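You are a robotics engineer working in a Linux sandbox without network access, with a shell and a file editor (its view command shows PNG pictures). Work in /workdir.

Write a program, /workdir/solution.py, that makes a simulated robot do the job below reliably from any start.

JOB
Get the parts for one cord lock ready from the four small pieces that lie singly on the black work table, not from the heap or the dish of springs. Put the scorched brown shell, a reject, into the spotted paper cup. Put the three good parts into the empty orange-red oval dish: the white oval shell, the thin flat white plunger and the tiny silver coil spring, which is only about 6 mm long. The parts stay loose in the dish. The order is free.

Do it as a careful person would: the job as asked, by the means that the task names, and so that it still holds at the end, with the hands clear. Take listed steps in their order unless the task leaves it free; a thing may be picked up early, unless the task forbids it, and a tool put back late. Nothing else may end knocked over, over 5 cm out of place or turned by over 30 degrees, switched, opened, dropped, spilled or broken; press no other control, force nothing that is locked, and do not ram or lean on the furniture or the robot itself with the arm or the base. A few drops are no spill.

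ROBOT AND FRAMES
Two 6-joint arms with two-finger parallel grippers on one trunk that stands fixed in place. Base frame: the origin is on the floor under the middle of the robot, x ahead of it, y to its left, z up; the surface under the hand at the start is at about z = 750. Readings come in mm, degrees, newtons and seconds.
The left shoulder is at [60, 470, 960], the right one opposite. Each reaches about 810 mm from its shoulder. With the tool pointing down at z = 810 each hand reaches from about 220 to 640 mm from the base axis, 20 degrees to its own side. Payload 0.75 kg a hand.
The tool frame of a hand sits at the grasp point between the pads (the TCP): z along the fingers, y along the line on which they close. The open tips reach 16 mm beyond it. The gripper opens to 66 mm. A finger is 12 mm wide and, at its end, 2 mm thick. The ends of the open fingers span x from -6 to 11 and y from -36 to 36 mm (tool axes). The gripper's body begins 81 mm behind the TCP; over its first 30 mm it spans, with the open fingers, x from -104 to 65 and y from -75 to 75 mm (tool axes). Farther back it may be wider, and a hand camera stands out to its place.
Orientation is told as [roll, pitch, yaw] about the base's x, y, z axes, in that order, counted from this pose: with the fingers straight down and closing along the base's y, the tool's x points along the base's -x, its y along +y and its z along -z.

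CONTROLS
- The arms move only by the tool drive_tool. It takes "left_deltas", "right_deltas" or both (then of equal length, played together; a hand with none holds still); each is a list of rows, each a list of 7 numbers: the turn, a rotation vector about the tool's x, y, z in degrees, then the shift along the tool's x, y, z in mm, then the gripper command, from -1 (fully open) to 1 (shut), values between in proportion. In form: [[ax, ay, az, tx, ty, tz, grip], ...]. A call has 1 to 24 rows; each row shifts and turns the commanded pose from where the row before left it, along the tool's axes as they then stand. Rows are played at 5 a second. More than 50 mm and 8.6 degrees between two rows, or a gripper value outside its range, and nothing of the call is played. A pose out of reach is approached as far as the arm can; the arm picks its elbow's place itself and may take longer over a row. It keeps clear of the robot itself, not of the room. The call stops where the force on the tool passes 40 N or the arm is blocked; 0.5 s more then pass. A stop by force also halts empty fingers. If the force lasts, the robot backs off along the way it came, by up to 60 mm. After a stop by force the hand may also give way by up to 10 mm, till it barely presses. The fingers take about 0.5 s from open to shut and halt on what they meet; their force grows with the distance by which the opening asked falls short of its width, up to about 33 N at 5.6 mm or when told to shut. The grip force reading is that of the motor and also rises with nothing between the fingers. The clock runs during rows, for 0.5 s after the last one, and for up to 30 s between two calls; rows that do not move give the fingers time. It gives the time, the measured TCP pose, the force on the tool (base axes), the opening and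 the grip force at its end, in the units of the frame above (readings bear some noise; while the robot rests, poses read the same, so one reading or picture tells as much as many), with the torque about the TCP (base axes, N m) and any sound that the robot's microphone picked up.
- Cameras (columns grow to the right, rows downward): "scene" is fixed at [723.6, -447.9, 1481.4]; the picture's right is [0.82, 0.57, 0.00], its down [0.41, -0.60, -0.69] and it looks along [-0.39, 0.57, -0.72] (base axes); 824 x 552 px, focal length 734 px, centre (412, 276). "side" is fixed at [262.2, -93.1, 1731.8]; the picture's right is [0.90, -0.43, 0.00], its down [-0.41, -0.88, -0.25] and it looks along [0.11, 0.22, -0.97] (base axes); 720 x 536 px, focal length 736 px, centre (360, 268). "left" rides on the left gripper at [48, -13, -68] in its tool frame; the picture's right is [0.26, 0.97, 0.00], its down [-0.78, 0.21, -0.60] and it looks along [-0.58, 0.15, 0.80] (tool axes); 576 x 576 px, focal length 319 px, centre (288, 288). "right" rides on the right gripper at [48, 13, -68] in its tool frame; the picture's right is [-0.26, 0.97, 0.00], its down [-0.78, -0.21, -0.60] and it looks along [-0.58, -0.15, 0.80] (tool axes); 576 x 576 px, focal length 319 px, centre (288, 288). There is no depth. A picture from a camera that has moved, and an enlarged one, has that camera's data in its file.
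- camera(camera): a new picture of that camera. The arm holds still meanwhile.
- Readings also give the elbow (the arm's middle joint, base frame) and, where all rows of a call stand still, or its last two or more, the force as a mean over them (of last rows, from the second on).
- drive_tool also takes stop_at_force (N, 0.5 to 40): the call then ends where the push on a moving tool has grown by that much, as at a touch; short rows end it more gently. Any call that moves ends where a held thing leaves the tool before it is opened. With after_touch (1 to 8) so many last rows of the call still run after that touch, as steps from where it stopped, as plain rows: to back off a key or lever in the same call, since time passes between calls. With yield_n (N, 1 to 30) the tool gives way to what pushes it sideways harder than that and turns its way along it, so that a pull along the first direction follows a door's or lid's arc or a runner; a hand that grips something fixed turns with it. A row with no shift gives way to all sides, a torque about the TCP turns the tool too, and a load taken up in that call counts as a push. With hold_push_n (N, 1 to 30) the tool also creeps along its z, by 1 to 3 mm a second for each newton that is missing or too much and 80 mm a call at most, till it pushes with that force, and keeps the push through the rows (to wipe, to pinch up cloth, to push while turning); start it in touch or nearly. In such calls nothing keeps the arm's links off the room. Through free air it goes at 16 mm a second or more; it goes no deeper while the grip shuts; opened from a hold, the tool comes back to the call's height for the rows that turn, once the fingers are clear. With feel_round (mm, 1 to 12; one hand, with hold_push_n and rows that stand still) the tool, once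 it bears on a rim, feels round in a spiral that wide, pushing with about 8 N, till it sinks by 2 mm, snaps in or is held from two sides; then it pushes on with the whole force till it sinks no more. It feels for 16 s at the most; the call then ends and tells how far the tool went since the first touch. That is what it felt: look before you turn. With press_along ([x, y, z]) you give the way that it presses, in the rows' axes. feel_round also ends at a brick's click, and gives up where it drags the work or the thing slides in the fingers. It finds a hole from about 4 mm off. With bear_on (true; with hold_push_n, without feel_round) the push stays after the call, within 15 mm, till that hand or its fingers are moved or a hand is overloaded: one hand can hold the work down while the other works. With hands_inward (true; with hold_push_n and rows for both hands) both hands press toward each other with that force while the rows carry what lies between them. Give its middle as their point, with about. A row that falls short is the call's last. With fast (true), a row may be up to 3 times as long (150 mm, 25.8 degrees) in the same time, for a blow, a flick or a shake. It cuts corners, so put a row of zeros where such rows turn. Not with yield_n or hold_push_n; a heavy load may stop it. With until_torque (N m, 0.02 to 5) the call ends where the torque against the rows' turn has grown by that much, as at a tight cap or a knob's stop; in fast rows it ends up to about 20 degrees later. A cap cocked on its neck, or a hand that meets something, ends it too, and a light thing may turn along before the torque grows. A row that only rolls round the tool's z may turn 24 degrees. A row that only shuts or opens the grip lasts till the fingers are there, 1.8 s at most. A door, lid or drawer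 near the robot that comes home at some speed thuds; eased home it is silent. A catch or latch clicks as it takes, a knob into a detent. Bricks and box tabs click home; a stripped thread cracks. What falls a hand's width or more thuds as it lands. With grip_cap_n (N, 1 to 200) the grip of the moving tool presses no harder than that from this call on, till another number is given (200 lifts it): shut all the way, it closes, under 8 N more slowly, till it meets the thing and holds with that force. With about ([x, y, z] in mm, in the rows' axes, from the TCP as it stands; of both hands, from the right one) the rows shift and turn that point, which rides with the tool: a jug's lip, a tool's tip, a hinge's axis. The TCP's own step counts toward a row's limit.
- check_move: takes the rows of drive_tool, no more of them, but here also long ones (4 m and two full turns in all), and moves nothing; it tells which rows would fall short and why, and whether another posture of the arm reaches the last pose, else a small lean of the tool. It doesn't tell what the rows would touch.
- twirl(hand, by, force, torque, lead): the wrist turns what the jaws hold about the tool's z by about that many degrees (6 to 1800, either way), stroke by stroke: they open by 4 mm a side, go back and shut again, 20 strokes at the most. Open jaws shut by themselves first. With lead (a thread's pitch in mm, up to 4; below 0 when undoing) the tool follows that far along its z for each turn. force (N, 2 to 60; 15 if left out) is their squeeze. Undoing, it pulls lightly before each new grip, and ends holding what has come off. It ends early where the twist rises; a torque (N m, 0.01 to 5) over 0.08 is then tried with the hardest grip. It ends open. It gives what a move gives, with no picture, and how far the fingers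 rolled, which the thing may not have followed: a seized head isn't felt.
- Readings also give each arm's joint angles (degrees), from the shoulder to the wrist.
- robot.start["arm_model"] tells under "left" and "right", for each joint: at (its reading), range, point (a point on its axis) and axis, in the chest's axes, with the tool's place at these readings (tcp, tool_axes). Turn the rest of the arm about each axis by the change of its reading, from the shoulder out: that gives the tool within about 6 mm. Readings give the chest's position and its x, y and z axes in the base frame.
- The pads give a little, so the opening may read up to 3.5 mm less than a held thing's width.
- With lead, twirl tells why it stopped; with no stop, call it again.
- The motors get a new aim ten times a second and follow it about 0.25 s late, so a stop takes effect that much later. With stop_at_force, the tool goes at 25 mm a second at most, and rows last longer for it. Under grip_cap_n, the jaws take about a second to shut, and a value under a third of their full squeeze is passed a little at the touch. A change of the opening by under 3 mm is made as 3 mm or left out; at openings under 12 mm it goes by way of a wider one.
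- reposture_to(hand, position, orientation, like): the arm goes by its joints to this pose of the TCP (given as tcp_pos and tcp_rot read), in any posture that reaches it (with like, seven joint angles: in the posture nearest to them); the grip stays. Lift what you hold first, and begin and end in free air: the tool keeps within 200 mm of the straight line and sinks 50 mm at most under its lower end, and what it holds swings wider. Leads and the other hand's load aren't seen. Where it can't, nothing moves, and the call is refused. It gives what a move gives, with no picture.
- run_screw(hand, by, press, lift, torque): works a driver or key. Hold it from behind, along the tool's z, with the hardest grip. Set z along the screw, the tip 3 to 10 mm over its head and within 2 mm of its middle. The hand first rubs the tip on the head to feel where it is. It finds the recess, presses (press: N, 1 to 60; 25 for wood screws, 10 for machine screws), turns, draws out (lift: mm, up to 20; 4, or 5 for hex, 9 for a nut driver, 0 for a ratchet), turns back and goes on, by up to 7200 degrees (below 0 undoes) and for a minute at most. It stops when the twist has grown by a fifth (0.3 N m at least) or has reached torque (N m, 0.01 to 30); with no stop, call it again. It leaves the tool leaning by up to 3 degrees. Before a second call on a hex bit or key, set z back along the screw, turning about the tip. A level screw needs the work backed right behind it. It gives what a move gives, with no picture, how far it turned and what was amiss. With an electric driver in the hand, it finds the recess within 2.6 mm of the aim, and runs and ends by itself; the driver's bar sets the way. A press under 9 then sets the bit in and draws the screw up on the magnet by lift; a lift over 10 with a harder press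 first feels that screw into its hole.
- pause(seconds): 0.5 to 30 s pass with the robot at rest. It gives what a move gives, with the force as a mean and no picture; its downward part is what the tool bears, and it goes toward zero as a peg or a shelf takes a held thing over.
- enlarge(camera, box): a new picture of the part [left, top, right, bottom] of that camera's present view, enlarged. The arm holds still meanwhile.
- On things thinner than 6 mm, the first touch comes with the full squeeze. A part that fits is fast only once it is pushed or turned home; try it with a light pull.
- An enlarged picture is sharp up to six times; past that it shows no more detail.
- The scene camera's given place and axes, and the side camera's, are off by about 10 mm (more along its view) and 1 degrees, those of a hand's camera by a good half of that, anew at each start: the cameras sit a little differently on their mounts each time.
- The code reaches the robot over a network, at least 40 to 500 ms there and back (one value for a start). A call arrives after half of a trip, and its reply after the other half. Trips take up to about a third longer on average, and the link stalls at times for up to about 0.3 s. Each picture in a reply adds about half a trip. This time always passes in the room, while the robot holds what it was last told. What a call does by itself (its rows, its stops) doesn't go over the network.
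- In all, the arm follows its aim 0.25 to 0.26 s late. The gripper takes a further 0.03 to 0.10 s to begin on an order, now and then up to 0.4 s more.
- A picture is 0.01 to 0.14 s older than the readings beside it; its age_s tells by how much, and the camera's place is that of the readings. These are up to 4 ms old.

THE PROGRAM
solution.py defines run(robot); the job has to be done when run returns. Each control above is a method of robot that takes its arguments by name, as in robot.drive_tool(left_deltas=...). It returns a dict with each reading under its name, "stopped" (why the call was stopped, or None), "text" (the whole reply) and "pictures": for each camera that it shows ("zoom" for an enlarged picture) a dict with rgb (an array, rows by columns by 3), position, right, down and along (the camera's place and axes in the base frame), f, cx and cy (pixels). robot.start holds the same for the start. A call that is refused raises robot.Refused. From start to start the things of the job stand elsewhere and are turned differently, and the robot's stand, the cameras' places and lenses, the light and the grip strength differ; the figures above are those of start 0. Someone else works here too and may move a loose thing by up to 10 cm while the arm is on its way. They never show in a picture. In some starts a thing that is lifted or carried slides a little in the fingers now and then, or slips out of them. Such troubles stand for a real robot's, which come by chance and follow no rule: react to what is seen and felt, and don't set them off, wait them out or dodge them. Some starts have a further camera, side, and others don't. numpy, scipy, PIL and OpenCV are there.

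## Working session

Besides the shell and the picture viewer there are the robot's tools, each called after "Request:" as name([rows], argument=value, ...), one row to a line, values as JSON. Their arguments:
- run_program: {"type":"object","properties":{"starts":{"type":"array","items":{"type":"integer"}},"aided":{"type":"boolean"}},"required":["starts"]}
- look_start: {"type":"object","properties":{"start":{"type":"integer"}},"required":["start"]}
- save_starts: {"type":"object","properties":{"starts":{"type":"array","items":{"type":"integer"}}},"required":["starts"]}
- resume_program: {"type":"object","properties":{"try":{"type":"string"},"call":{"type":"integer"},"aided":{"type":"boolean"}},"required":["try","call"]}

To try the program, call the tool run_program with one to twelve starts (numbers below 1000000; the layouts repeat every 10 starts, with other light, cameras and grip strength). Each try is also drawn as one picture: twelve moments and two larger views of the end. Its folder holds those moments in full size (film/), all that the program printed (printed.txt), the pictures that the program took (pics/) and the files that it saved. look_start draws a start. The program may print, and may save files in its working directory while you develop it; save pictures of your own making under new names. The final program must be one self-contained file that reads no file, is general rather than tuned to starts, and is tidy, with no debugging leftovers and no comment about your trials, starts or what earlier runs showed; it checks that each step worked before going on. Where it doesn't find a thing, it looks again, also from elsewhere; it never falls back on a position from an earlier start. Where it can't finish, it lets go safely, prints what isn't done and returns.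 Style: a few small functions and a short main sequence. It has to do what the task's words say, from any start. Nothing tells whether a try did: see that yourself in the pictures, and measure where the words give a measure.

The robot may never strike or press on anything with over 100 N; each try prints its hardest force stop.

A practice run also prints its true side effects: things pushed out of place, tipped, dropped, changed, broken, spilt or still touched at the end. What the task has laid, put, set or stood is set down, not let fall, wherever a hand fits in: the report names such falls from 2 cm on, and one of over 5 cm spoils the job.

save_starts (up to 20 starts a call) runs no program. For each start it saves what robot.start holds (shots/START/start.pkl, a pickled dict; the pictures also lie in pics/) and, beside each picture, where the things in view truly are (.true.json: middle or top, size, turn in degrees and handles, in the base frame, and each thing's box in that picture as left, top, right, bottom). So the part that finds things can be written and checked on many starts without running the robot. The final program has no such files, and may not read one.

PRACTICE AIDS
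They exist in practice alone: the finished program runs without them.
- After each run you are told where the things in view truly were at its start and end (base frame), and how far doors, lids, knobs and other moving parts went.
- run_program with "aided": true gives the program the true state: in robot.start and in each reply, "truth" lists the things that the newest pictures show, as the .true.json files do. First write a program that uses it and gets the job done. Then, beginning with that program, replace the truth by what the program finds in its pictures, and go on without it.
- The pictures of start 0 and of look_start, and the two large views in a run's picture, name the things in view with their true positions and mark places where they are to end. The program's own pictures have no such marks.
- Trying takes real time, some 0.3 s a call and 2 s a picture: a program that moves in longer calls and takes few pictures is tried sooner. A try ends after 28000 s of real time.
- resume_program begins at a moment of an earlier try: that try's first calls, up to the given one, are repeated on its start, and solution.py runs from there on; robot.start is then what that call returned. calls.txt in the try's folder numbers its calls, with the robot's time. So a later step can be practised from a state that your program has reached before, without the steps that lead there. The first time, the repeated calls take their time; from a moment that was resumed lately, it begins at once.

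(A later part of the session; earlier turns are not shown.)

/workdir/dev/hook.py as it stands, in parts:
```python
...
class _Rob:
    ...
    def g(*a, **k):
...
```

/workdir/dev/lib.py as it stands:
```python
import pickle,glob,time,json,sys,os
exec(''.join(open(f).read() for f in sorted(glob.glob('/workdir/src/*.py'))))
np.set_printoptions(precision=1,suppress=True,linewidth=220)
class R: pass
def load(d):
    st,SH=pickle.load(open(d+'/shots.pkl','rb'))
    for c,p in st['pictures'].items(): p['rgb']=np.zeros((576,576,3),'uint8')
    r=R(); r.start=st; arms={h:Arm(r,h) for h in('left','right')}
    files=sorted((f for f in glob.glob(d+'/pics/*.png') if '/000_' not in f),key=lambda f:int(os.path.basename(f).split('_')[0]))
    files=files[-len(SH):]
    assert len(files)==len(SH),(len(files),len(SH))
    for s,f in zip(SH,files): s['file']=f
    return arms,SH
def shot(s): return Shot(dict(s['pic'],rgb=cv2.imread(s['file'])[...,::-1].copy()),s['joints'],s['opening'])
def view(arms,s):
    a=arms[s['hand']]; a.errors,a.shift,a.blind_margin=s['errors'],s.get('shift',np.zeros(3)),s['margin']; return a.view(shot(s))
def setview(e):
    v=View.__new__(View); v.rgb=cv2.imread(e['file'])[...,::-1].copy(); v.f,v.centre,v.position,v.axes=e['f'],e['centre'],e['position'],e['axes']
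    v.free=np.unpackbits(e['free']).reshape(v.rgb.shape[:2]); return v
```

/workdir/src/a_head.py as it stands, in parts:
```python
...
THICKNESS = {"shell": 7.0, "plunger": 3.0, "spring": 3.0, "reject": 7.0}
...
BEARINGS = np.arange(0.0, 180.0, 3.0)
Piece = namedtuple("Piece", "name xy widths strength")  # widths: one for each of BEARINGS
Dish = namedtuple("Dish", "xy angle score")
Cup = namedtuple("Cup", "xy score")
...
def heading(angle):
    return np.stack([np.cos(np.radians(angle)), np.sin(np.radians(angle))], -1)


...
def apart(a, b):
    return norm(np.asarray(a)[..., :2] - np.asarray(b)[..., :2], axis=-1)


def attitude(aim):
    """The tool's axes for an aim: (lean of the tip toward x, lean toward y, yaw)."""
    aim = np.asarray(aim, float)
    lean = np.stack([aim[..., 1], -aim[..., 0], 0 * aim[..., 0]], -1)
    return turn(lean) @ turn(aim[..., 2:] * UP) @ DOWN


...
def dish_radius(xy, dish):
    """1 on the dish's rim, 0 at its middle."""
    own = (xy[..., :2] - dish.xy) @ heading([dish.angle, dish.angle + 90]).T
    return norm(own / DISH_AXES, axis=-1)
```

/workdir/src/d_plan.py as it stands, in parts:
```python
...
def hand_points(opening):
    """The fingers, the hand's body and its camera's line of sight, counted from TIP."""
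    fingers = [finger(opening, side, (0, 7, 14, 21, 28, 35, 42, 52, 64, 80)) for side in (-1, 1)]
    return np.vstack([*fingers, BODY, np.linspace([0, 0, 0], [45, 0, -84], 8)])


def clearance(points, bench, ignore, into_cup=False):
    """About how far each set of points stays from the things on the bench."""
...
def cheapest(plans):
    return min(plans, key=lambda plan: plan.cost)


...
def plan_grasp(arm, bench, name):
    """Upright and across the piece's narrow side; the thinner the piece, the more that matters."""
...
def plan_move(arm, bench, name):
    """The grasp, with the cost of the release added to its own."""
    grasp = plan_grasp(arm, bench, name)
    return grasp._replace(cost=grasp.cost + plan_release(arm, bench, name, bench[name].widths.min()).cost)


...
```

Request:
run_program(starts=[51,53,54,55,56,58,62,63,80,87,89,99], aided=true)

```text
start 51: the program ran to its end; ended at 325 s after 281 calls; force stops 0; side effects: none; picture: runs/019_start51/film.png
truly, at the start (base frame, mm): scorched reject shell middle [500.0, 80.0, 754.0], turned 90.0 degrees; spotted paper cup middle [436.0, 232.0, 788.0], turned 27.0 degrees; cord lock shell middle [320.0, 170.0, 754.0], turned 180.0 degrees; orange dish middle [338.0, -74.0, 763.0], turned 82.0 degrees; cord lock plunger middle [240.0, -60.0, 752.0], turned 0.0 degrees; bench scale tare button middle [484.0, -135.0, 769.0], slid to -0.0 (shut 0.0, open 2.0); bench scale middle [570.0, -80.0, 759.0], turned -90.0 degrees; parts scoop middle [548.0, -212.0, 771.0], turned 180.0 degrees; work lamp middle [730.0, 61.0, 978.0], turned 0.0 degrees; spring stock bag middle [522.0, -395.0, 761.0]
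truly, at the end (base frame, mm): scorched reject shell middle [358.0, 172.0, 758.0], turned 150.0 degrees; spotted paper cup middle [367.0, 166.0, 788.0], turned 31.0 degrees; cord lock shell middle [339.0, -35.0, 758.0], turned -180.0 degrees; orange dish middle [338.0, -72.0, 763.0], turned 82.0 degrees; cord lock plunger middle [333.0, -110.0, 756.0], turned 0.0 degrees; small spring middle [336.0, -77.0, 755.0], turned 90.0 degrees; spring stock bag middle [522.0, -395.0, 761.0]; shell stock bag middle [519.0, -502.0, 766.0]; plastic tub middle [555.0, -600.0, 793.0], turned 90.0 degrees; parts scoop middle [548.0, -212.0, 771.0], turned 180.0 degrees; bench scale tare button middle [484.0, -135.0, 769.0], slid to -0.0 (shut 0.0, open 2.0); clear cup middle [655.0, -415.0, 785.0], turned 90.0 degrees; lid middle [280.0, -800.0, 809.0], turned 90.0 degrees; cord lock plunger middle [630.0, -576.0, 752.0], turned 50.0 degrees; lidded box middle [280.0, -800.0, 780.0], turned 90.0 degrees
truly, parts that move: bench scale tare button slides from 0 (shut) to 2 (open) mm: -0 at the start, -0 to -0 on the way, -0 at the end; work lamp switch slides from 0 (shut) to 2 (open) mm: -0 at the start, -0 to -0 on the way, -0 at the end
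All four pieces are in place.

start 53: the program ran to its end; ended at 339 s after 288 calls; force stops 0; side effects: none; picture: runs/019_start53/film.png
truly, at the start (base frame, mm): scorched reject shell middle [500.0, 80.0, 754.0], turned 90.0 degrees; spotted paper cup middle [579.0, 196.0, 788.0], turned -172.0 degrees; cord lock shell middle [320.0, 170.0, 754.0], turned 180.0 degrees; orange dish middle [380.0, -20.0, 763.0], turned 90.0 degrees; cord lock plunger middle [240.0, -60.0, 752.0], turned 0.0 degrees; bench scale tare button middle [484.0, -135.0, 769.0], slid to -0.0 (shut 0.0, open 2.0); bench scale middle [570.0, -80.0, 759.0], turned -90.0 degrees; parts scoop middle [548.0, -212.0, 771.0], turned 180.0 degrees; work lamp middle [730.0, 61.0, 978.0], turned 0.0 degrees; spring stock bag middle [522.0, -395.0, 761.0]
truly, at the end (base frame, mm): scorched reject shell middle [583.0, 194.0, 758.0], turned -23.0 degrees; spotted paper cup middle [579.0, 196.0, 788.0], turned -172.0 degrees; cord lock shell middle [377.0, 19.0, 758.0], turned 174.0 degrees; orange dish middle [380.0, -20.0, 763.0], turned 90.0 degrees; cord lock plunger middle [382.0, -58.0, 756.0], turned 0.0 degrees; small spring middle [376.0, -23.0, 755.0], turned 91.0 degrees; spring stock bag middle [522.0, -395.0, 761.0]; shell stock bag middle [519.0, -502.0, 766.0]; plastic tub middle [555.0, -600.0, 793.0], turned 90.0 degrees; parts scoop middle [548.0, -212.0, 771.0], turned 180.0 degrees; bench scale tare button middle [484.0, -135.0, 769.0], slid to -0.0 (shut 0.0, open 2.0); clear cup middle [655.0, -415.0, 785.0], turned 90.0 degrees; lid middle [280.0, -800.0, 809.0], turned 90.0 degrees; lidded box middle [280.0, -800.0, 780.0], turned 90.0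 degrees; cord lock plunger middle [630.0, -576.0, 752.0], turned 50.0 degrees
truly, parts that move: bench scale tare button slides from 0 (shut) to 2 (open) mm: -0 at the start, -0 to -0 on the way, -0 at the end; work lamp switch slides from 0 (shut) to 2 (open) mm: -0 at the start, -0 to -0 on the way, -0 at the end
All four pieces are in place.

start 54: the program ran to its end; ended at 321 s after 279 calls; force stops 0; side effects: none; picture: runs/019_start54/film.png
truly, at the start (base frame, mm): scorched reject shell middle [550.0, 130.0, 754.0], turned 90.0 degrees; spotted paper cup middle [612.0, 272.0, 788.0], turned 82.0 degrees; cord lock shell middle [370.0, 220.0, 754.0], turned 180.0 degrees; orange dish middle [430.0, 30.0, 763.0], turned 90.0 degrees; cord lock plunger middle [290.0, -10.0, 752.0], turned 0.0 degrees; bench scale tare button middle [534.0, -85.0, 769.0], slid to -0.0 (shut 0.0, open 2.0); bench scale middle [620.0, -30.0, 759.0], turned -90.0 degrees; parts scoop middle [598.0, -162.0, 771.0], turned 180.0 degrees
truly, at the end (base frame, mm): scorched reject shell middle [614.0, 273.0, 758.0], turned 1.0 degrees; spotted paper cup middle [612.0, 272.0, 788.0], turned 82.0 degrees; cord lock shell middle [431.0, 66.0, 758.0], turned -180.0 degrees; orange dish middle [430.0, 26.0, 763.0], turned 90.0 degrees; cord lock plunger middle [429.0, -11.0, 756.0], turned 9.0 degrees; small spring middle [424.0, 27.0, 755.0], turned 61.0 degrees; shell stock bag middle [569.0, -452.0, 766.0]; spring stock bag middle [572.0, -345.0, 761.0]; lid middle [330.0, -750.0, 809.0], turned 90.0 degrees; plastic tub middle [605.0, -550.0, 793.0], turned 90.0 degrees; lidded box middle [330.0, -750.0, 780.0], turned 90.0 degrees
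truly, parts that move: bench scale tare button slides from 0 (shut) to 2 (open) mm: -0 at the start, -0 to -0 on the way, -0 at the end; work lamp switch slides from 0 (shut) to 2 (open) mm: -0 at the start, -0 to -0 on the way, -0 at the end
All four pieces are in place.

start 55: the program ran to its end; ended at 310 s after 274 calls; force stops 0; side effects: none; picture: runs/019_start55/film.png
truly, at the start (base frame, mm): scorched reject shell middle [500.0, 130.0, 754.0], turned 90.0 degrees; spotted paper cup middle [544.0, 250.0, 788.0], turned 152.0 degrees; cord lock shell middle [320.0, 220.0, 754.0], turned 180.0 degrees; orange dish middle [364.0, 36.0, 763.0], turned 90.0 degrees; cord lock plunger middle [240.0, -10.0, 752.0], turned 0.0 degrees; bench scale tare button middle [484.0, -85.0, 769.0], slid to -0.0 (shut 0.0, open 2.0); bench scale middle [570.0, -30.0, 759.0], turned -90.0 degrees; parts scoop middle [548.0, -162.0, 771.0], turned 180.0 degrees; work lamp middle [730.0, 111.0, 978.0], turned 0.0 degrees; spring stock bag middle [522.0, -345.0, 761.0]
truly, at the end (base frame, mm): scorched reject shell middle [541.0, 248.0, 758.0], turned 90.0 degrees; spotted paper cup middle [543.0, 250.0, 788.0], turned 152.0 degrees; cord lock shell middle [360.0, 78.0, 758.0], turned -180.0 degrees; orange dish middle [364.0, 36.0, 763.0], turned 90.0 degrees; cord lock plunger middle [364.0, -1.0, 756.0], turned 6.0 degrees; small spring middle [361.0, 34.0, 755.0], turned 89.0 degrees; shell stock bag middle [519.0, -452.0, 766.0]; spring stock bag middle [522.0, -345.0, 761.0]; plastic tub middle [555.0, -550.0, 793.0], turned 90.0 degrees; lid middle [280.0, -750.0, 809.0], turned 90.0 degrees; lidded box middle [280.0, -750.0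, 780.0], turned 90.0 degrees; clear cup middle [655.0, -365.0, 785.0], turned 90.0 degrees; cord lock plunger middle [630.0, -526.0, 752.0], turned 50.0 degrees; parts scoop middle [548.0, -162.0, 771.0], turned 180.0 degrees; cord lock plunger middle [635.0, -567.0, 752.0], turned 70.0 degrees; bench scale tare button middle [484.0, -85.0, 769.0], slid to -0.0 (shut 0.0, open 2.0)
truly, parts that move: bench scale tare button slides from 0 (shut) to 2 (open) mm: -0 at the start, -0 to -0 on the way, -0 at the end; work lamp switch slides from 0 (shut) to 2 (open) mm: -0 at the start, -0 to -0 on the way, -0 at the end
All four pieces are in place.

start 56: the program ran to its end; ended at 326 s after 273 calls; force stops 0; side effects: none; picture: runs/019_start56/film.png
truly, at the start (base frame, mm): scorched reject shell middle [500.0, 80.0, 754.0], turned 90.0 degrees; spotted paper cup middle [524.0, 179.0, 788.0], turned 141.0 degrees; cord lock shell middle [320.0, 170.0, 754.0], turned 180.0 degrees; orange dish middle [380.0, -20.0, 763.0], turned 90.0 degrees; cord lock plunger middle [240.0, -60.0, 752.0], turned 0.0 degrees; bench scale tare button middle [484.0, -135.0, 769.0], slid to -0.0 (shut 0.0, open 2.0); bench scale middle [570.0, -80.0, 759.0], turned -90.0 degrees; parts scoop middle [548.0, -212.0, 771.0], turned 180.0 degrees
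truly, at the end (base frame, mm): scorched reject shell middle [520.0, 175.0, 758.0], turned 90.0 degrees; spotted paper cup middle [522.0, 179.0, 788.0], turned 139.0 degrees; cord lock shell middle [380.0, 19.0, 758.0], turned 177.0 degrees; orange dish middle [381.0, -18.0, 763.0], turned 90.0 degrees; cord lock plunger middle [383.0, -57.0, 756.0], turned 0.0 degrees; small spring middle [377.0, -25.0, 755.0], turned 91.0 degrees; spring stock bag middle [522.0, -395.0, 761.0]; shell stock bag middle [519.0, -502.0, 766.0]; plastic tub middle [555.0, -600.0, 793.0], turned 90.0 degrees; parts scoop middle [548.0, -212.0, 771.0], turned 180.0 degrees; bench scale tare button middle [484.0, -135.0, 769.0], slid to -0.0 (shut 0.0, open 2.0); clear cup middle [655.0, -415.0, 785.0], turned 90.0 degrees; cord lock plunger middle [630.0, -576.0, 752.0], turned 50.0 degrees
truly, parts that move: bench scale tare button slides from 0 (shut) to 2 (open) mm: -0 at the start, -0 to -0 on the way, -0 at the end; work lamp switch slides from 0 (shut) to 2 (open) mm: -0 at the start, -0 to -0 on the way, -0 at the end
All four pieces are in place.

start 58: the program ran to its end; ended at 287 s after 278 calls; force stops 0; side effects: none; picture: runs/019_start58/film.png
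truly, at the start (base frame, mm): scorched reject shell middle [500.0, 80.0, 754.0], turned 90.0 degrees; spotted paper cup middle [537.0, 211.0, 788.0], turned -54.0 degrees; cord lock shell middle [320.0, 170.0, 754.0], turned 180.0 degrees; orange dish middle [343.0, -5.0, 763.0], turned 86.0 degrees; cord lock plunger middle [240.0, -60.0, 752.0], turned 0.0 degrees; bench scale tare button middle [484.0, -135.0, 769.0], slid to -0.0 (shut 0.0, open 2.0); bench scale middle [570.0, -80.0, 759.0], turned -90.0 degrees; parts scoop middle [548.0, -212.0, 771.0], turned 180.0 degrees
truly, at the end (base frame, mm): scorched reject shell middle [530.0, 210.0, 758.0], turned 90.0 degrees; spotted paper cup middle [536.0, 212.0, 788.0], turned -53.0 degrees; cord lock shell middle [343.0, 36.0, 758.0], turned 178.0 degrees; orange dish middle [343.0, -1.0, 763.0], turned 86.0 degrees; cord lock plunger middle [341.0, -41.0, 756.0], turned 0.0 degrees; small spring middle [339.0, -9.0, 755.0], turned 91.0 degrees; spring stock bag middle [522.0, -395.0, 761.0]; shell stock bag middle [519.0, -502.0, 766.0]; plastic tub middle [555.0, -600.0, 793.0], turned 90.0 degrees; parts scoop middle [548.0, -212.0, 771.0], turned 180.0 degrees; bench scale tare button middle [484.0, -135.0, 769.0], slid to -0.0 (shut 0.0, open 2.0); clear cup middle [655.0, -415.0, 785.0], turned 90.0 degrees; cord lock plunger middle [630.0, -576.0, 752.0], turned 50.0 degrees; lidded box middle [280.0, -800.0, 780.0], turned 90.0 degrees
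truly, parts that move: bench scale tare button slides from 0 (shut) to 2 (open) mm: -0 at the start, -0 to -0 on the way, -0 at the end; work lamp switch slides from 0 (shut) to 2 (open) mm: -0 at the start, -0 to -0 on the way, -0 at the end
All four pieces are in place.

start 62: the program ran to its end; ended at 343 s after 275 calls; force stops 0; side effects: none; picture: runs/019_start62/film.png
truly, at the start (base frame, mm): scorched reject shell middle [500.0, 130.0, 754.0], turned 90.0 degrees; spotted paper cup middle [429.0, 149.0, 788.0], turned -114.0 degrees; cord lock shell middle [320.0, 220.0, 754.0], turned -180.0 degrees; orange dish middle [327.0, -42.0, 763.0], turned 91.0 degrees; cord lock plunger middle [240.0, -10.0, 752.0], turned 0.0 degrees; bench scale tare button middle [484.0, -85.0, 769.0], slid to -0.0 (shut 0.0, open 2.0); bench scale middle [570.0, -30.0, 759.0], turned -90.0 degrees; parts scoop middle [548.0, -162.0, 771.0], turned -180.0 degrees
truly, at the end (base frame, mm): scorched reject shell middle [428.0, 153.0, 758.0], turned 77.0 degrees; spotted paper cup middle [427.0, 150.0, 788.0], turned -115.0 degrees; cord lock shell middle [328.0, 1.0, 758.0], turned -180.0 degrees; orange dish middle [329.0, -39.0, 763.0], turned 91.0 degrees; cord lock plunger middle [330.0, -79.0, 756.0], turned 0.0 degrees; small spring middle [325.0, -39.0, 755.0], turned 96.0 degrees; shell stock bag middle [519.0, -451.0, 766.0]; spring stock bag middle [522.0, -345.0, 761.0]; plastic tub middle [555.0, -550.0, 793.0], turned 90.0 degrees; lid middle [280.0, -750.0, 809.0], turned 90.0 degrees; lidded box middle [280.0, -750.0, 780.0], turned 90.0 degrees; clear cup middle [655.0, -365.0, 785.0], turned 90.0 degrees; cord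 lock plunger middle [630.0, -526.0, 752.0], turned 50.0 degrees; parts scoop middle [548.0, -162.0, 771.0], turned -180.0 degrees; bench scale tare button middle [484.0, -85.0, 769.0], slid to -0.0 (shut 0.0, open 2.0)
truly, parts that move: bench scale tare button slides from 0 (shut) to 2 (open) mm: -0 at the start, -0 to -0 on the way, -0 at the end; work lamp switch slides from 0 (shut) to 2 (open) mm: -0 at the start, -0 to -0 on the way, -0 at the end
All four pieces are in place.

start 63: the program ran to its end; ended at 308 s after 274 calls; force stops 0; side effects: none; picture: runs/019_start63/film.png
truly, at the start (base frame, mm): scorched reject shell middle [500.0, 80.0, 754.0], turned 90.0 degrees; spotted paper cup middle [579.0, 196.0, 788.0], turned -171.0 degrees; cord lock shell middle [320.0, 170.0, 754.0], turned -180.0 degrees; orange dish middle [380.0, -20.0, 763.0], turned 90.0 degrees; cord lock plunger middle [240.0, -60.0, 752.0], turned 0.0 degrees; bench scale tare button middle [484.0, -135.0, 769.0], slid to -0.0 (shut 0.0, open 2.0); bench scale middle [570.0, -80.0, 759.0], turned -90.0 degrees; parts scoop middle [548.0, -212.0, 771.0], turned -180.0 degrees
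truly, at the end (base frame, mm): scorched reject shell middle [580.0, 196.0, 758.0], turned -24.0 degrees; spotted paper cup middle [578.0, 196.0, 788.0], turned -172.0 degrees; cord lock shell middle [378.0, 21.0, 758.0], turned 174.0 degrees; orange dish middle [380.0, -22.0, 763.0], turned 90.0 degrees; cord lock plunger middle [378.0, -57.0, 756.0], turned 2.0 degrees; small spring middle [375.0, -28.0, 755.0], turned 90.0 degrees; spring stock bag middle [522.0, -395.0, 761.0]; shell stock bag middle [519.0, -501.0, 766.0]; plastic tub middle [555.0, -600.0, 793.0], turned 90.0 degrees; parts scoop middle [548.0, -212.0, 771.0], turned -180.0 degrees; bench scale tare button middle [484.0, -135.0, 769.0], slid to -0.0 (shut 0.0, open 2.0); clear cup middle [655.0, -415.0, 785.0], turned 90.0 degrees; lid middle [280.0, -800.0, 809.0], turned 90.0 degrees; lidded box middle [280.0, -800.0, 780.0], turned 90.0 degrees; cord lock plunger middle [630.0, -576.0, 752.0], turned 50.0 degrees
truly, parts that move: bench scale tare button slides from 0 (shut) to 2 (open) mm: -0 at the start, -0 to -0 on the way, -0 at the end; work lamp switch slides from 0 (shut) to 2 (open) mm: -0 at the start, -0 to -0 on the way, -0 at the end
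All four pieces are in place.

start 80: the program ran to its end; ended at 318 s after 292 calls; force stops 0; side effects: none; picture: runs/019_start80/film.png
truly, at the start (base frame, mm): scorched reject shell middle [550.0, 30.0, 754.0], turned 90.0 degrees; spotted paper cup middle [600.0, 116.0, 788.0], turned -15.0 degrees; cord lock shell middle [370.0, 120.0, 754.0], turned 180.0 degrees; orange dish middle [426.0, -56.0, 763.0], turned -89.0 degrees; cord lock plunger middle [290.0, -110.0, 752.0], turned 0.0 degrees; bench scale tare button middle [534.0, -185.0, 769.0], slid to -0.0 (shut 0.0, open 2.0); bench scale middle [620.0, -130.0, 759.0], turned -90.0 degrees; parts scoop middle [598.0, -262.0, 771.0], turned 180.0 degrees
truly, at the end (base frame, mm): scorched reject shell middle [606.0, 50.0, 758.0], turned 67.0 degrees; spotted paper cup middle [600.0, 54.0, 788.0], turned -15.0 degrees; cord lock shell middle [424.0, -18.0, 758.0], turned 134.0 degrees; orange dish middle [426.0, -58.0, 763.0], turned -89.0 degrees; cord lock plunger middle [427.0, -96.0, 756.0], turned 0.0 degrees; small spring middle [424.0, -63.0, 755.0], turned 90.0 degrees; spring stock bag middle [572.0, -445.0, 761.0]; shell stock bag middle [569.0, -552.0, 766.0]; bench scale tare button middle [534.0, -185.0, 769.0], slid to -0.0 (shut 0.0, open 2.0); parts scoop middle [598.0, -262.0, 771.0], turned 180.0 degrees; plastic tub middle [605.0, -650.0, 793.0], turned 90.0 degrees
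truly, parts that move: bench scale tare button slides from 0 (shut) to 2 (open) mm: -0 at the start, -0 to -0 on the way, -0 at the end; work lamp switch slides from 0 (shut) to 2 (open) mm: -0 at the start, -0 to -0 on the way, -0 at the end
All four pieces are in place.

start 87: the program ran to its end; ended at 406 s after 334 calls; force stops 0; side effects: none; picture: runs/019_start87/film.png
truly, at the start (base frame, mm): scorched reject shell middle [550.0, 30.0, 754.0], turned 90.0 degrees; spotted paper cup middle [591.0, 124.0, 788.0], turned 31.0 degrees; cord lock shell middle [370.0, 120.0, 754.0], turned 180.0 degrees; orange dish middle [430.0, -70.0, 763.0], turned 90.0 degrees; cord lock plunger middle [290.0, -110.0, 752.0], turned 0.0 degrees; bench scale tare button middle [534.0, -185.0, 769.0], slid to -0.0 (shut 0.0, open 2.0)
truly, at the end (base frame, mm): scorched reject shell middle [592.0, 123.0, 758.0], turned 146.0 degrees; spotted paper cup middle [585.0, 126.0, 788.0], turned 24.0 degrees; cord lock shell middle [428.0, -26.0, 758.0], turned 149.0 degrees; orange dish middle [430.0, -70.0, 763.0], turned 90.0 degrees; cord lock plunger middle [423.0, -108.0, 756.0], turned -3.0 degrees; small spring middle [427.0, -80.0, 755.0], turned 89.0 degrees; spring stock bag middle [572.0, -445.0, 761.0]; shell stock bag middle [569.0, -552.0, 766.0]; bench scale tare button middle [534.0, -185.0, 769.0], slid to -0.0 (shut 0.0, open 2.0); parts scoop middle [598.0, -262.0, 771.0], turned 180.0 degrees; plastic tub middle [605.0, -650.0, 793.0], turned 90.0 degrees
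truly, parts that move: bench scale tare button slides from 0 (shut) to 2 (open) mm: -0 at the start, -0 to -0 on the way, -0 at the end; work lamp switch slides from 0 (shut) to 2 (open) mm: -0 at the start, -0 to -0 on the way, -0 at the end
All four pieces are in place.

start 89: the program ran to its end; ended at 415 s after 351 calls; force stops 0; side effects: none; picture: runs/019_start89/film.png
truly, at the start (base frame, mm): scorched reject shell middle [550.0, 30.0, 754.0], turned 90.0 degrees; spotted paper cup middle [617.0, 42.0, 788.0], turned -177.0 degrees; cord lock shell middle [370.0, 120.0, 754.0], turned 180.0 degrees; orange dish middle [430.0, -70.0, 763.0], turned 90.0 degrees; cord lock plunger middle [290.0, -110.0, 752.0], turned 0.0 degrees; bench scale tare button middle [534.0, -185.0, 769.0], slid to -0.0 (shut 0.0, open 2.0); bench scale middle [620.0, -130.0, 759.0], turned -90.0 degrees; parts scoop middle [598.0, -262.0, 771.0], turned 180.0 degrees
truly, at the end (base frame, mm): scorched reject shell middle [620.0, 38.0, 758.0], turned 142.0 degrees; spotted paper cup middle [617.0, 42.0, 788.0], turned -177.0 degrees; cord lock shell middle [426.0, -29.0, 758.0], turned 151.0 degrees; orange dish middle [430.0, -70.0, 763.0], turned 90.0 degrees; cord lock plunger middle [432.0, -106.0, 756.0], turned 0.0 degrees; small spring middle [421.0, -77.0, 755.0], turned 90.0 degrees; spring stock bag middle [572.0, -445.0, 761.0]; shell stock bag middle [569.0, -552.0, 766.0]; bench scale tare button middle [534.0, -185.0, 769.0], slid to -0.0 (shut 0.0, open 2.0); parts scoop middle [598.0, -262.0, 771.0], turned 180.0 degrees; plastic tub middle [605.0, -650.0, 793.0], turned 90.0 degrees
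truly, parts that move: bench scale tare button slides from 0 (shut) to 2 (open) mm: -0 at the start, -0 to -0 on the way, -0 at the end; work lamp switch slides from 0 (shut) to 2 (open) mm: -0 at the start, -0 to -0 on the way, -0 at the end
All four pieces are in place.

start 99: the program ran to its end; ended at 386 s after 350 calls; force stops 0; side effects: none; picture: runs/019_start99/film.png
truly, at the start (base frame, mm): scorched reject shell middle [550.0, 30.0, 754.0], turned 90.0 degrees; spotted paper cup middle [617.0, 42.0, 788.0], turned -177.0 degrees; cord lock shell middle [370.0, 120.0, 754.0], turned 180.0 degrees; orange dish middle [430.0, -70.0, 763.0], turned 90.0 degrees; cord lock plunger middle [290.0, -110.0, 752.0], turned 0.0 degrees; bench scale tare button middle [534.0, -185.0, 769.0], slid to -0.0 (shut 0.0, open 2.0); bench scale middle [620.0, -130.0, 759.0], turned -90.0 degrees; parts scoop middle [598.0, -262.0, 771.0], turned 180.0 degrees
truly, at the end (base frame, mm): scorched reject shell middle [623.0, 41.0, 758.0], turned 146.0 degrees; spotted paper cup middle [617.0, 42.0, 788.0], turned -177.0 degrees; cord lock shell middle [428.0, -23.0, 758.0], turned 132.0 degrees; orange dish middle [430.0, -70.0, 763.0], turned 90.0 degrees; cord lock plunger middle [427.0, -108.0, 756.0], turned -4.0 degrees; small spring middle [425.0, -79.0, 755.0], turned 90.0 degrees; spring stock bag middle [572.0, -445.0, 761.0]; shell stock bag middle [569.0, -552.0, 766.0]; bench scale tare button middle [534.0, -185.0, 769.0], slid to -0.0 (shut 0.0, open 2.0); parts scoop middle [598.0, -262.0, 771.0], turned 180.0 degrees; plastic tub middle [605.0, -650.0, 793.0], turned 90.0 degrees
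truly, parts that move: bench scale tare button slides from 0 (shut) to 2 (open) mm: -0 at the start, -0 to -0 on the way, -0 at the end; work lamp switch slides from 0 (shut) to 2 (open) mm: -0 at the start, -0 to -0 on the way, -0 at the end
All four pieces are in place.
```

```bash
cd /workdir; cat dev/sum.py; python3 dev/sum.py 019
```

```text
import sys,glob,re
for d in sorted(glob.glob('/workdir/runs/'+sys.argv[1]+'_*')):
    try: L=open(d+'/log.txt').read().split('\n')
    except Exception: continue
    g=lambda p:[m.group(1) for l in L for m in [re.search(p,l)] if m]
    print('==',d.split('/')[-1],'fit',g(r'sight_fingertips .* s(\S+) '),'touch',g(r'open . 0.0 -> (\S+ \S+ h\S+)'),'cup',g(r'find_cup 12 -> .* s(\S+)'),'low',g(r'find_cup 0 -> .* s(\S+)'),g(r'find_cup 40 -> .* s(\S+)'))
    held=None
    for l in L:
        m=re.search(r'reach_for (\w+) -> ',l)
        if m: held=m.group(1)
        if re.search(r'in_place',l) and held and ('in_place '+held) in l: held=None
        m=re.search(r'TRUTH (\w+)',l)
        if (m and m.group(1)!=held) or re.search(r'TROUBLE|STOPPED|unmoved.*False|search \w+ ->|Traceback|Error|close_look.*None|spot \w+ (spring|shell|plunger|reject) -> None',l): print('   ',l[:150])
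== 019_start51 fit ['0.96', '0.98'] touch ['16.2 9.6 h3.6', '15.0 9.5 h0.7', '2.4 11.1 h1.0', '16.2 9.7 h5.1'] cup ['0.15', '0.89'] low ['0.95'] ['0.95']
    208 248s TRUTH cup [436. 232. 788.] -> [367. 166. 788.]
    237 278s search cup -> None cpu0.5
== 019_start53 fit ['1.00', '0.99'] touch ['16.3 9.9 h1.2', '15.0 9.1 h1.4', '2.4 10.9 h0.3', '16.2 9.8 h2.2'] cup ['0.90'] low ['0.96'] ['0.96']
== 019_start54 fit ['1.00', '0.99'] touch ['16.1 11.5 h2.0', '14.8 9.1 h2.7', '2.3 12.9 h2.5', '16.0 11.2 h2.8'] cup ['0.99'] low ['0.96'] ['0.96']
== 019_start55 fit ['1.00', '0.96'] touch ['16.3 8.8 h1.6', '14.8 9.3 h2.2', '2.2 11.4 h0.5', '16.3 9.2 h2.5'] cup ['0.94'] low ['1.00'] ['1.00']
== 019_start56 fit ['0.99', '1.00'] touch ['16.2 8.8 h2.5', '14.8 8.4 h1.5', '2.2 12.5 h1.2', '16.6 8.6 h3.5'] cup ['0.97'] low ['1.00'] ['1.00']
== 019_start58 fit ['1.00', '0.98'] touch ['16.3 9.6 h0.8', '14.8 10.8 h1.6', '2.4 10.7 h2.2', '16.2 10.2 h1.5'] cup ['0.96'] low ['0.99'] ['0.99']
== 019_start62 fit ['0.92', '0.96'] touch ['16.3 8.3 h1.2', '14.9 8.9 h0.9', '2.2 12.4 h2.1', '16.3 8.8 h1.6'] cup ['0.96'] low ['0.99'] ['0.99']
== 019_start63 fit ['0.99', '1.00'] touch ['16.4 9.6 h1.6', '14.8 8.9 h1.4', '2.4 10.3 h1.4', '16.2 9.6 h2.8'] cup ['0.86'] low ['0.93'] ['0.93']
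== 019_start80 fit ['1.00', '0.99'] touch ['16.4 8.6 h3.2', '14.8 8.9 h1.4', '2.3 13.6 h1.8', '19.5 8.5 h3.3'] cup ['0.98'] low ['0.67'] ['0.67']
    209 234s TRUTH cup [600. 116. 788.] -> [601.  53. 788.]
== 019_start87 fit ['0.98', '1.00'] touch ['16.3 8.3 h1.8', '14.7 8.6 h2.1', '2.2 12.2 h2.0', '20.0 8.5 h1.5', '16.3 8.4 h1.3'] cup ['0.98'] low ['0.85'] ['0.85']
    259 314s search reject -> None cpu0.4
== 019_start89 fit ['1.00', '1.00'] touch ['16.3 9.3 h2.1', '14.7 9.2 h1.6', '2.2 13.0 h2.0', '20.0 8.8 h0.7', '16.3 9.3 h1.6'] cup ['0.84'] low ['0.85'] ['0.85']
    274 325s search reject -> None cpu0.4
== 019_start99 fit ['0.99', '0.99'] touch ['16.1 10.3 h2.2', '14.9 10.0 h1.9', '2.2 12.3 h1.4', '20.1 9.2 h1.0', '16.4 9.3 h1.4'] cup ['0.81'] low ['0.72'] ['0.72']
    272 302s search reject -> None cpu0.4
```

```bash
cd /workdir; cat dev/t23.py; cat > dev/t30.py <<'E'
exec(open('dev/lib.py').read())
arms,SH=load('runs/019_start53'); arms=list(arms.values())
rng=np.random.default_rng(int(sys.argv[1]))
def oval(a,b,ang,box=False):
    c,s=np.abs(heading(BEARINGS-ang)).T
    return a*c+b*s if box else np.hypot(a*c,b*s)
bad=0;N=0;costs=[]
while N<int(sys.argv[2]):
    p=np.array([rng.choice([240,290]),rng.choice([-110,-60,-10])],float)
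    bench={'plunger':Piece('plunger',p,0.5*oval(17,15.5,0,True)+0.5*oval(17,15.5,0),1),'spring':Piece('spring',p+[-2,110],oval(10,2.8,90,True),1),
      'shell':Piece('shell',p+[80,230],oval(24,17,0),1),'reject':Piece('reject',p+[260,140],oval(23,17,90),1)}
    dish=Dish(p+[rng.uniform(80,145),rng.uniform(-40,60)],rng.uniform(75,105),1)
    cup=Cup(p+[rng.uniform(180,345),rng.uniform(140,300)],1)
    gapd=lambda xy:(dish_radius(xy,dish)-1)*apart(xy,dish.xy)/dish_radius(xy,dish)
    if min(gapd(q.xy) for q in bench.values())<18 or gapd(cup.xy)<45 or min(apart(q.xy,cup.xy) for q in bench.values())<60: continue
    if cup.xy[1]<p[1]-20+85+30 and cup.xy[0]>p[0]+220-30: continue
    N+=1; bench.update(dish=dish,cup=cup); row=[]
    for name in THICKNESS:
        if name=='reject' and rng.random()<0.5:
            for _ in range(50):
                c=cup.xy+heading(rng.uniform(0,360))*rng.uniform(50,100)
                if gapd(c)>40 and apart(c,bench['reject'].xy)>52 and not (c[1]<p[1]+65+28 and c[0]>p[0]+192) and apart(c,p+[490,121])>85 and c[1]<p[1]+400: bench['cup']=Cup(c,1); break
        pl=cheapest(plan_move(a,bench,name) for a in arms); g=plan_grasp(pl.arm,bench,name)
        pts=g.tip+hand_points(g.opening)@attitude(g.aim).T
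        gap=clearance(pts[None],bench,name)[0]
        row.append((name,g.cost,pl.cost-g.cost if g.cost<np.inf else np.inf,gap))
        if pl.cost==np.inf or gap<3 or g.cost>60: print(name,'p',p,'dish',dish.xy,round(dish.angle),'cup',bench['cup'].xy,f'{pl.arm.hand} g{g.cost:.0f} r{pl.cost-g.cost:.0f} gap{gap:.1f}',g.aim,f'o{g.opening:.0f}',flush=True)
        if name!='reject': bench[name]=bench[name]._replace(xy=dish.xy+{"shell": 36, "spring": 0, "plunger": -36}[name] * heading(dish.angle))
print('done',N)
E
(timeout 500 python3 dev/t30.py 1 90 > /tmp/a1.txt & timeout 500 python3 dev/t30.py 2 90 > /tmp/a2.txt; wait); cat /tmp/a1.txt /tmp/a2.txt
```

```text
exec(open('dev/lib.py').read())
arms,SH=load('runs/011_start29'); A=list(arms.values())
for L in range(10):
    T={}
    for f in glob.glob(f'shots/{L}/pics/*.true.json'):
        for t in json.load(open(f))['things']: T[t['name']]=t
    c=lambda n:np.array(T[n]['centre'][:2])-[5,6]
    bench={'dish':Dish(c('orange dish'),T['orange dish']['yaw'],1),'cup':Cup(c('spotted paper cup'),1)}
    y=T['scorched reject shell']['yaw']
    W=lambda y:2*np.sqrt(11.8**2*np.cos(np.radians(BEARINGS-y))**2+8.45**2*np.sin(np.radians(BEARINGS-y))**2)
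    bench['reject']=Piece('reject',c('scorched reject shell'),W(y),1)
    p=cheapest(plan_grasp(a,bench,'reject') for a in A); w=lambda p:bench['reject'].widths[int(p.aim[2]+90)%180//3]
    print(L,bench['reject'].xy,bench['cup'].xy,bench['dish'].xy,'grasp',p.arm.hand,f'{p.cost:.1f}',p.aim,f'w{w(p):.1f}')
    if w(p)>18.5:
        t0=time.time(); q=plan_turn(bench,'reject',p); print('    turn',f'{q.cost:.1f}',q.tip,q.aim,f'{time.time()-t0:.1f}s')
        sh=np.linspace(0,1,12)[:,None]
        for h in (8,20,44):
            sw=at_height(p.tip+sh*(q.tip-p.tip),h)[:,None]+hand_points(20)@attitude(p.aim+sh*(q.aim-p.aim)).transpose(0,2,1)
            print('    ',h,clearance(sw,bench,'reject'))
        bench['reject']=Piece('reject',q.tip[:2],W(y+q.aim[2]-p.aim[2]),1)
        p=cheapest(plan_grasp(a,bench,'reject') for a in A); print('    again',f'{p.cost:.1f}',p.aim,f'w{w(p):.1f}')
spring p [290. -10.] dish [372.8  32.7] 103 cup [618.8 244.4] left g56 r41 gap2.3 [  9.7  -7.1 -36. ] o23
spring p [240. -10.] dish [327.1  44.6] 95 cup [430.3 264. ] left g26 r41 gap2.9 [ -0.8  -8.  -96. ] o18
reject p [290. -60.] dish [404.  -78.4] 78 cup [549.8 137.3] left g60 r21 gap4.5 [  25.     9.8 -132. ] o37
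spring p [240. -10.] dish [331.3  29.8] 105 cup [426.2 197.7] left g24 r41 gap2.7 [  0.  -8. -90.] o18
reject p [290. -10.] dish [390.8 -34.4] 84 cup [491.9 171.4] left g65 r17 gap-0.0 [  5.5   2.4 -66. ] o32
```

```bash
cd /workdir; for f in runs/*/log.txt; do if grep -q "held thing left" $f; then echo "== $f"; grep -n -B14 -A1 "STOPPED.*held thing left" $f | grep -v 'lift \|shot ' | cut -c1-190 | tail -9; grep "TRUTH reject" $f | tail -1; tail -2 $(dirname $f)/printed.txt; fi; done
```

```text
== runs/010_start19/log.txt
310-232 313s     open l 0.0 -> 19.1 32.8 h0.9
312-236 317s     step l to [545.3  23.5 794. ] [ 22.  -16.  -36.5] err [ -4.5   6.  -19.8] [-1.4  1.5 -0.1] h21.7 f [ 10.7 -11.1  -8.6] w19.5
313-237 318s     step l to [545.3  23.5 794. ] [ 22.  -16.  -36.5] err [-1.3  2.4 -1. ] [-0.4  0.1  0.2] h40.6 f [ 3.4 -4.5 -8.4] w19.5
314-237 318s take left reject -> None cpu0.0
315-237 318s plan_release left reject 19.5 -> plan left c46.4 tip[617.6  30.1 812.9] aim[ 29.1 -21.2 -36. ] o24.5 cpu0.1
316-238 320s     step l to [544.   25.9 865. ] [ 21.6 -15.9 -36.4] err [-0.2  0.6 -1. ] [-0.   0.2  0.2] h111.5 f [-0.1  0.6 -8.4] w19.5
317-239 322s TRUTH reject [548.  34. 864.] -> [598. 113. 754.]
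318:239 322s STOPPED stopped in row 3 (left hand): the held thing left the tool; the commanded pose is now the measured one
319-239 322s put_in_cup left reject TROUBLE the left arm was stopped: stopped in row 3 (left hand): the held thing left the tool; the commanded pose is now the measured one
282 381s TRUTH reject [569.  89. 917.] -> [597.  60. 878.]
With the reject: the left arm was stopped: stopped in row 3 (left hand): the held thing left the tool; the commanded pose is now the measured one.
All four pieces are in place.
== runs/012_start10/log.txt
307-224 240s     step l to [546.1  23.1 752.1] [ 17.8 -16.1 -42. ] err [ 0.3 -0.2  2.5] [-0.  -0.   0.2] h2.2 f [-26.3  22.6  10.5] w37.1
309-228 243s reach_for reject -> plan left c18.7 tip[545.1  24.4 750. ] aim[ 17.8 -16.1 -42. ] o36.9 cpu2.9
310-229 244s     open l 0.0 -> 19.4 32.8 h2.5
312-235 249s     step l to [549.1  22.9 794. ] [ 18.  -16.2 -41.8] err [ 0.2  0.1 -0.3] [ 0.2 -0.2 -0. ] h41.4 f [ 16.7 -15.3  -7.4] w19.4
313-235 249s take left reject -> None cpu0.0
314-235 249s plan_release left reject 19.4 -> plan left c31.9 tip[597.8 108.9 808.8] aim[ 19.4 -14.1 -36. ] o24.4 cpu1.4
315-236 252s TRUTH reject [552.  31. 793.] -> [670.  73. 754.]
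316:236 252s STOPPED stopped in row 3 (left hand): the held thing left the tool; the commanded pose is now the measured one
317-236 252s put_in_cup left reject TROUBLE the left arm was stopped: stopped in row 3 (left hand): the held thing left the tool; the commanded pose is now the measured one
236 252s TRUTH reject [552.  31. 793.] -> [670.  73. 754.]
With the reject: the reject is not where it was.
Not in place: reject
== runs/013_start49/log.txt
300-233 256s reach_for reject -> plan left c19.3 tip[546.5  22.9 750. ] aim[ 22.7 -16.5 -36. ] o36.6 cpu1.9
301-234 259s     open l 0.0 -> 19.9 8.8 h2.2
303-241 264s     step l to [550.2  21.9 794. ] [ 23.2 -16.9 -36. ] err [ 1.   0.3 -0.2] [ 0.4 -0.1  0.2] h41.2 f [ 15.3 -13.8  -7.4] w19.9
304-241 264s take left reject -> None cpu0.0
305-241 264s plan_release left reject 19.9 -> plan left c42.4 tip[616.2  30.8 815.9] aim[ 32.4 -23.5 -36. ] o24.9 cpu0.5
306-242 266s     step l to [551.2  22.2 865. ] [ 23.6 -17.  -35.8] err [-3.5  4.1 -1.2] [-0.2  0.5  0.3] h111.2 f [-0.6  1.3 -8.2] w19.9
307-243 268s TRUTH reject [548.  35. 863.] -> [679. -30. 754.]
308:243 268s STOPPED stopped in row 3 (left hand): the held thing left the tool; the commanded pose is now the measured one
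309-243 268s put_in_cup left reject TROUBLE the left arm was stopped: stopped in row 3 (left hand): the held thing left the tool; the commanded pose is now the measured one
243 268s TRUTH reject [548.  35. 863.] -> [679. -30. 754.]
IndexError: index 0 is out of bounds for axis 0 with size 0

== runs/014_start44/log.txt
292-219 246s     step l to [546.8 121.4 752.3] [ 6. -8. 90.] err [1.5 0.1 2.6] [ 0.3 -0.1 -0.1] h2.1 f [ 2.4 -0.9  9.8] w33.1
294-222 249s reach_for reject -> plan left c7.8 tip[546. 122. 750.] aim[ 6. -8. 90.] o32.6 cpu3.8
295-223 251s     open l 0.0 -> 16.1 9.3 h4.0
297-229 256s     step l to [551.1 118.7 794. ] [ 7.  -8.8 90.1] err [-1.7  0.6 -3. ] [-0.3  0.  -0.3] h39.0 f [-1.5  0.7 -8.7] w16.0
298-229 256s take left reject -> None cpu0.0
299-229 256s plan_release left reject 16.0 -> plan left c21.9 tip[609.  260.9 795.9] aim[4. 0. 0.] o21.0 cpu2.3
300-230 260s TRUTH reject [552. 129. 789.] -> [514. 197. 754.]
301:230 260s STOPPED stopped in row 3 (left hand): the held thing left the tool; the commanded pose is now the measured one
302-230 260s put_in_cup left reject TROUBLE the left arm was stopped: stopped in row 3 (left hand): the held thing left the tool; the commanded pose is now the measured one
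266 305s TRUTH reject [585. 273. 909.] -> [604. 272. 878.]
With the reject: the left arm was stopped: stopped in row 3 (left hand): the held thing left the tool; the commanded pose is now the measured one.
All four pieces are in place.
== runs/014_start59/log.txt
1257-949 1245s STOPPED stopped in row 1 (right hand): the force on the tool passed its limit at 40 N (the readings are from after the stop); the commanded pose is now the measured one
1258-949 1245s take right reject TROUBLE the right arm was stopped: stopped in row 1 (right hand): the force on the tool passed its limit at 40 N (the readings are from after the stop); the 
1259-950 1246s     step r to [497.9  48.2 794. ] [16.9 18.6 48.1] err [ -4.3  -5.3 -24.1] [-1.2 -1.5 -0. ] h17.7 f [-1.9 -2.1 -8.1] w19.7
1260-951 1247s     step r to [497.9  48.2 794. ] [16.9 18.6 48.1] err [-0.7 -1.5 -2.3] [-0.2 -0.3  0. ] h39.3 f [-1.9 -3.1 -7.6] w19.7
1261-952 1248s TRUTH reject [499.  50. 791.] -> [486.  35. 800.]
1262-952 1248s     step r to [480.7  29.2 794. ] [16.1 17.8 48. ] err [3.  3.6 6.6] [0.5 0.8 0.1] h48.2 f [20.4 25.8 -4.9] w19.7
1263-953 1250s TRUTH reject [486.  35. 800.] -> [548.   6. 754.]
1264:953 1250s STOPPED stopped in row 1 (right hand): the held thing left the tool; the commanded pose is now the measured one
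1265-954 1251s     step r to [494.6  45.9 865. ] [17.3 19.3 48. ] err [ -3.9  -5.3 -24.5] [-1.3 -1.6 -0. ] h88.3 f [-1.1 -3.3 -8.3] w0.0
953 1250s TRUTH reject [486.  35. 800.] -> [548.   6. 754.]
With the reject: the reject is not where it was.
Not in place: spring, reject
== runs/014_start77/log.txt
302-232 317s plan_release left reject 22.8 -> plan left c26.2 tip[497.2 100.6 802. ] aim[ 0.  0. 12.] o27.8 cpu2.1
303-233 321s     step l to [563.9  28.9 865. ] [36.9  0.6 12.8] err [-2.   1.6  0.5] [-0.2 -0.1 -0.5] h110.7 f [-1.   0.8 -8.1] w22.8
304-234 324s TRUTH reject [553.  31. 862.] -> [487.  96. 913.]
305-234 324s     step l to [497.2 100.6 910. ] [ 0.  0. 12.] err [-1.2 -5.1  6.2] [ 1.1 -1.1 -0.5] h165.8 f [-1.6  1.1 -7.6] w22.8
307-235 324s find_cup 12 -> cup[499.3 112.3]  s0.82 err[ 3.3 -2.7] cpu0.0
308-235 324s plan_release left reject 22.8 -> plan left c24.7 tip[497.2 111.8 802. ] aim[ 0.  0. 12.] o27.8 cpu2.1
309-236 329s TRUTH reject [487.  96. 914.] -> [484. 113. 758.]
310:236 329s STOPPED stopped in row 3 (left hand): the held thing left the tool; the commanded pose is now the measured one
311-236 329s put_in_cup left reject TROUBLE the left arm was stopped: stopped in row 3 (left hand): the held thing left the tool; the commanded pose is now the measured one
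236 329s TRUTH reject [487.  96. 914.] -> [484. 113. 758.]
With the reject: the left arm was stopped: stopped in row 3 (left hand): the held thing left the tool; the commanded pose is now the measured one.
All four pieces are in place.
== runs/017_start59/log.txt
182-110 498s TRUTH reject [672.  33. 862.] -> [591.  72. 915.]
183-110 498s     step l to [587.8  60.9 911.8] [ 31.2 -18.  -30. ] err [4.9 1.9 7.1] [1.9 0.5 1.2] h165.5 f [ 16.3 -11.3  -3.9] w15.8
185-111 498s find_cup -> cup[688.1   4.6]  s0.81 err[-6.9 -4.4] cpu0.5
186-111 498s spot left cup -> cup[688.1   4.6]  s0.81 err[-6.9 -4.4] cpu0.5
187-111 498s search cup -> None cpu0.5
188-111 498s plan_release left reject 15.8 -> plan left c82.1 tip[678.1  12.3 844.5] aim[ 46.3 -33.7 -24. ] o20.8 cpu0.1
189-112 500s TRUTH reject [590.  73. 914.] -> [596. -35. 755.]
190:112 500s STOPPED stopped in row 2 (left hand): the held thing left the tool; the commanded pose is now the measured one
191-112 500s put_in_cup left reject TROUBLE the left arm was stopped: stopped in row 2 (left hand): the held thing left the tool; the commanded pose is now the measured one
112 500s TRUTH reject [590.  73. 914.] -> [596. -35. 755.]
With the reject: the reject is not where it was.
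All four pieces are in place.
```

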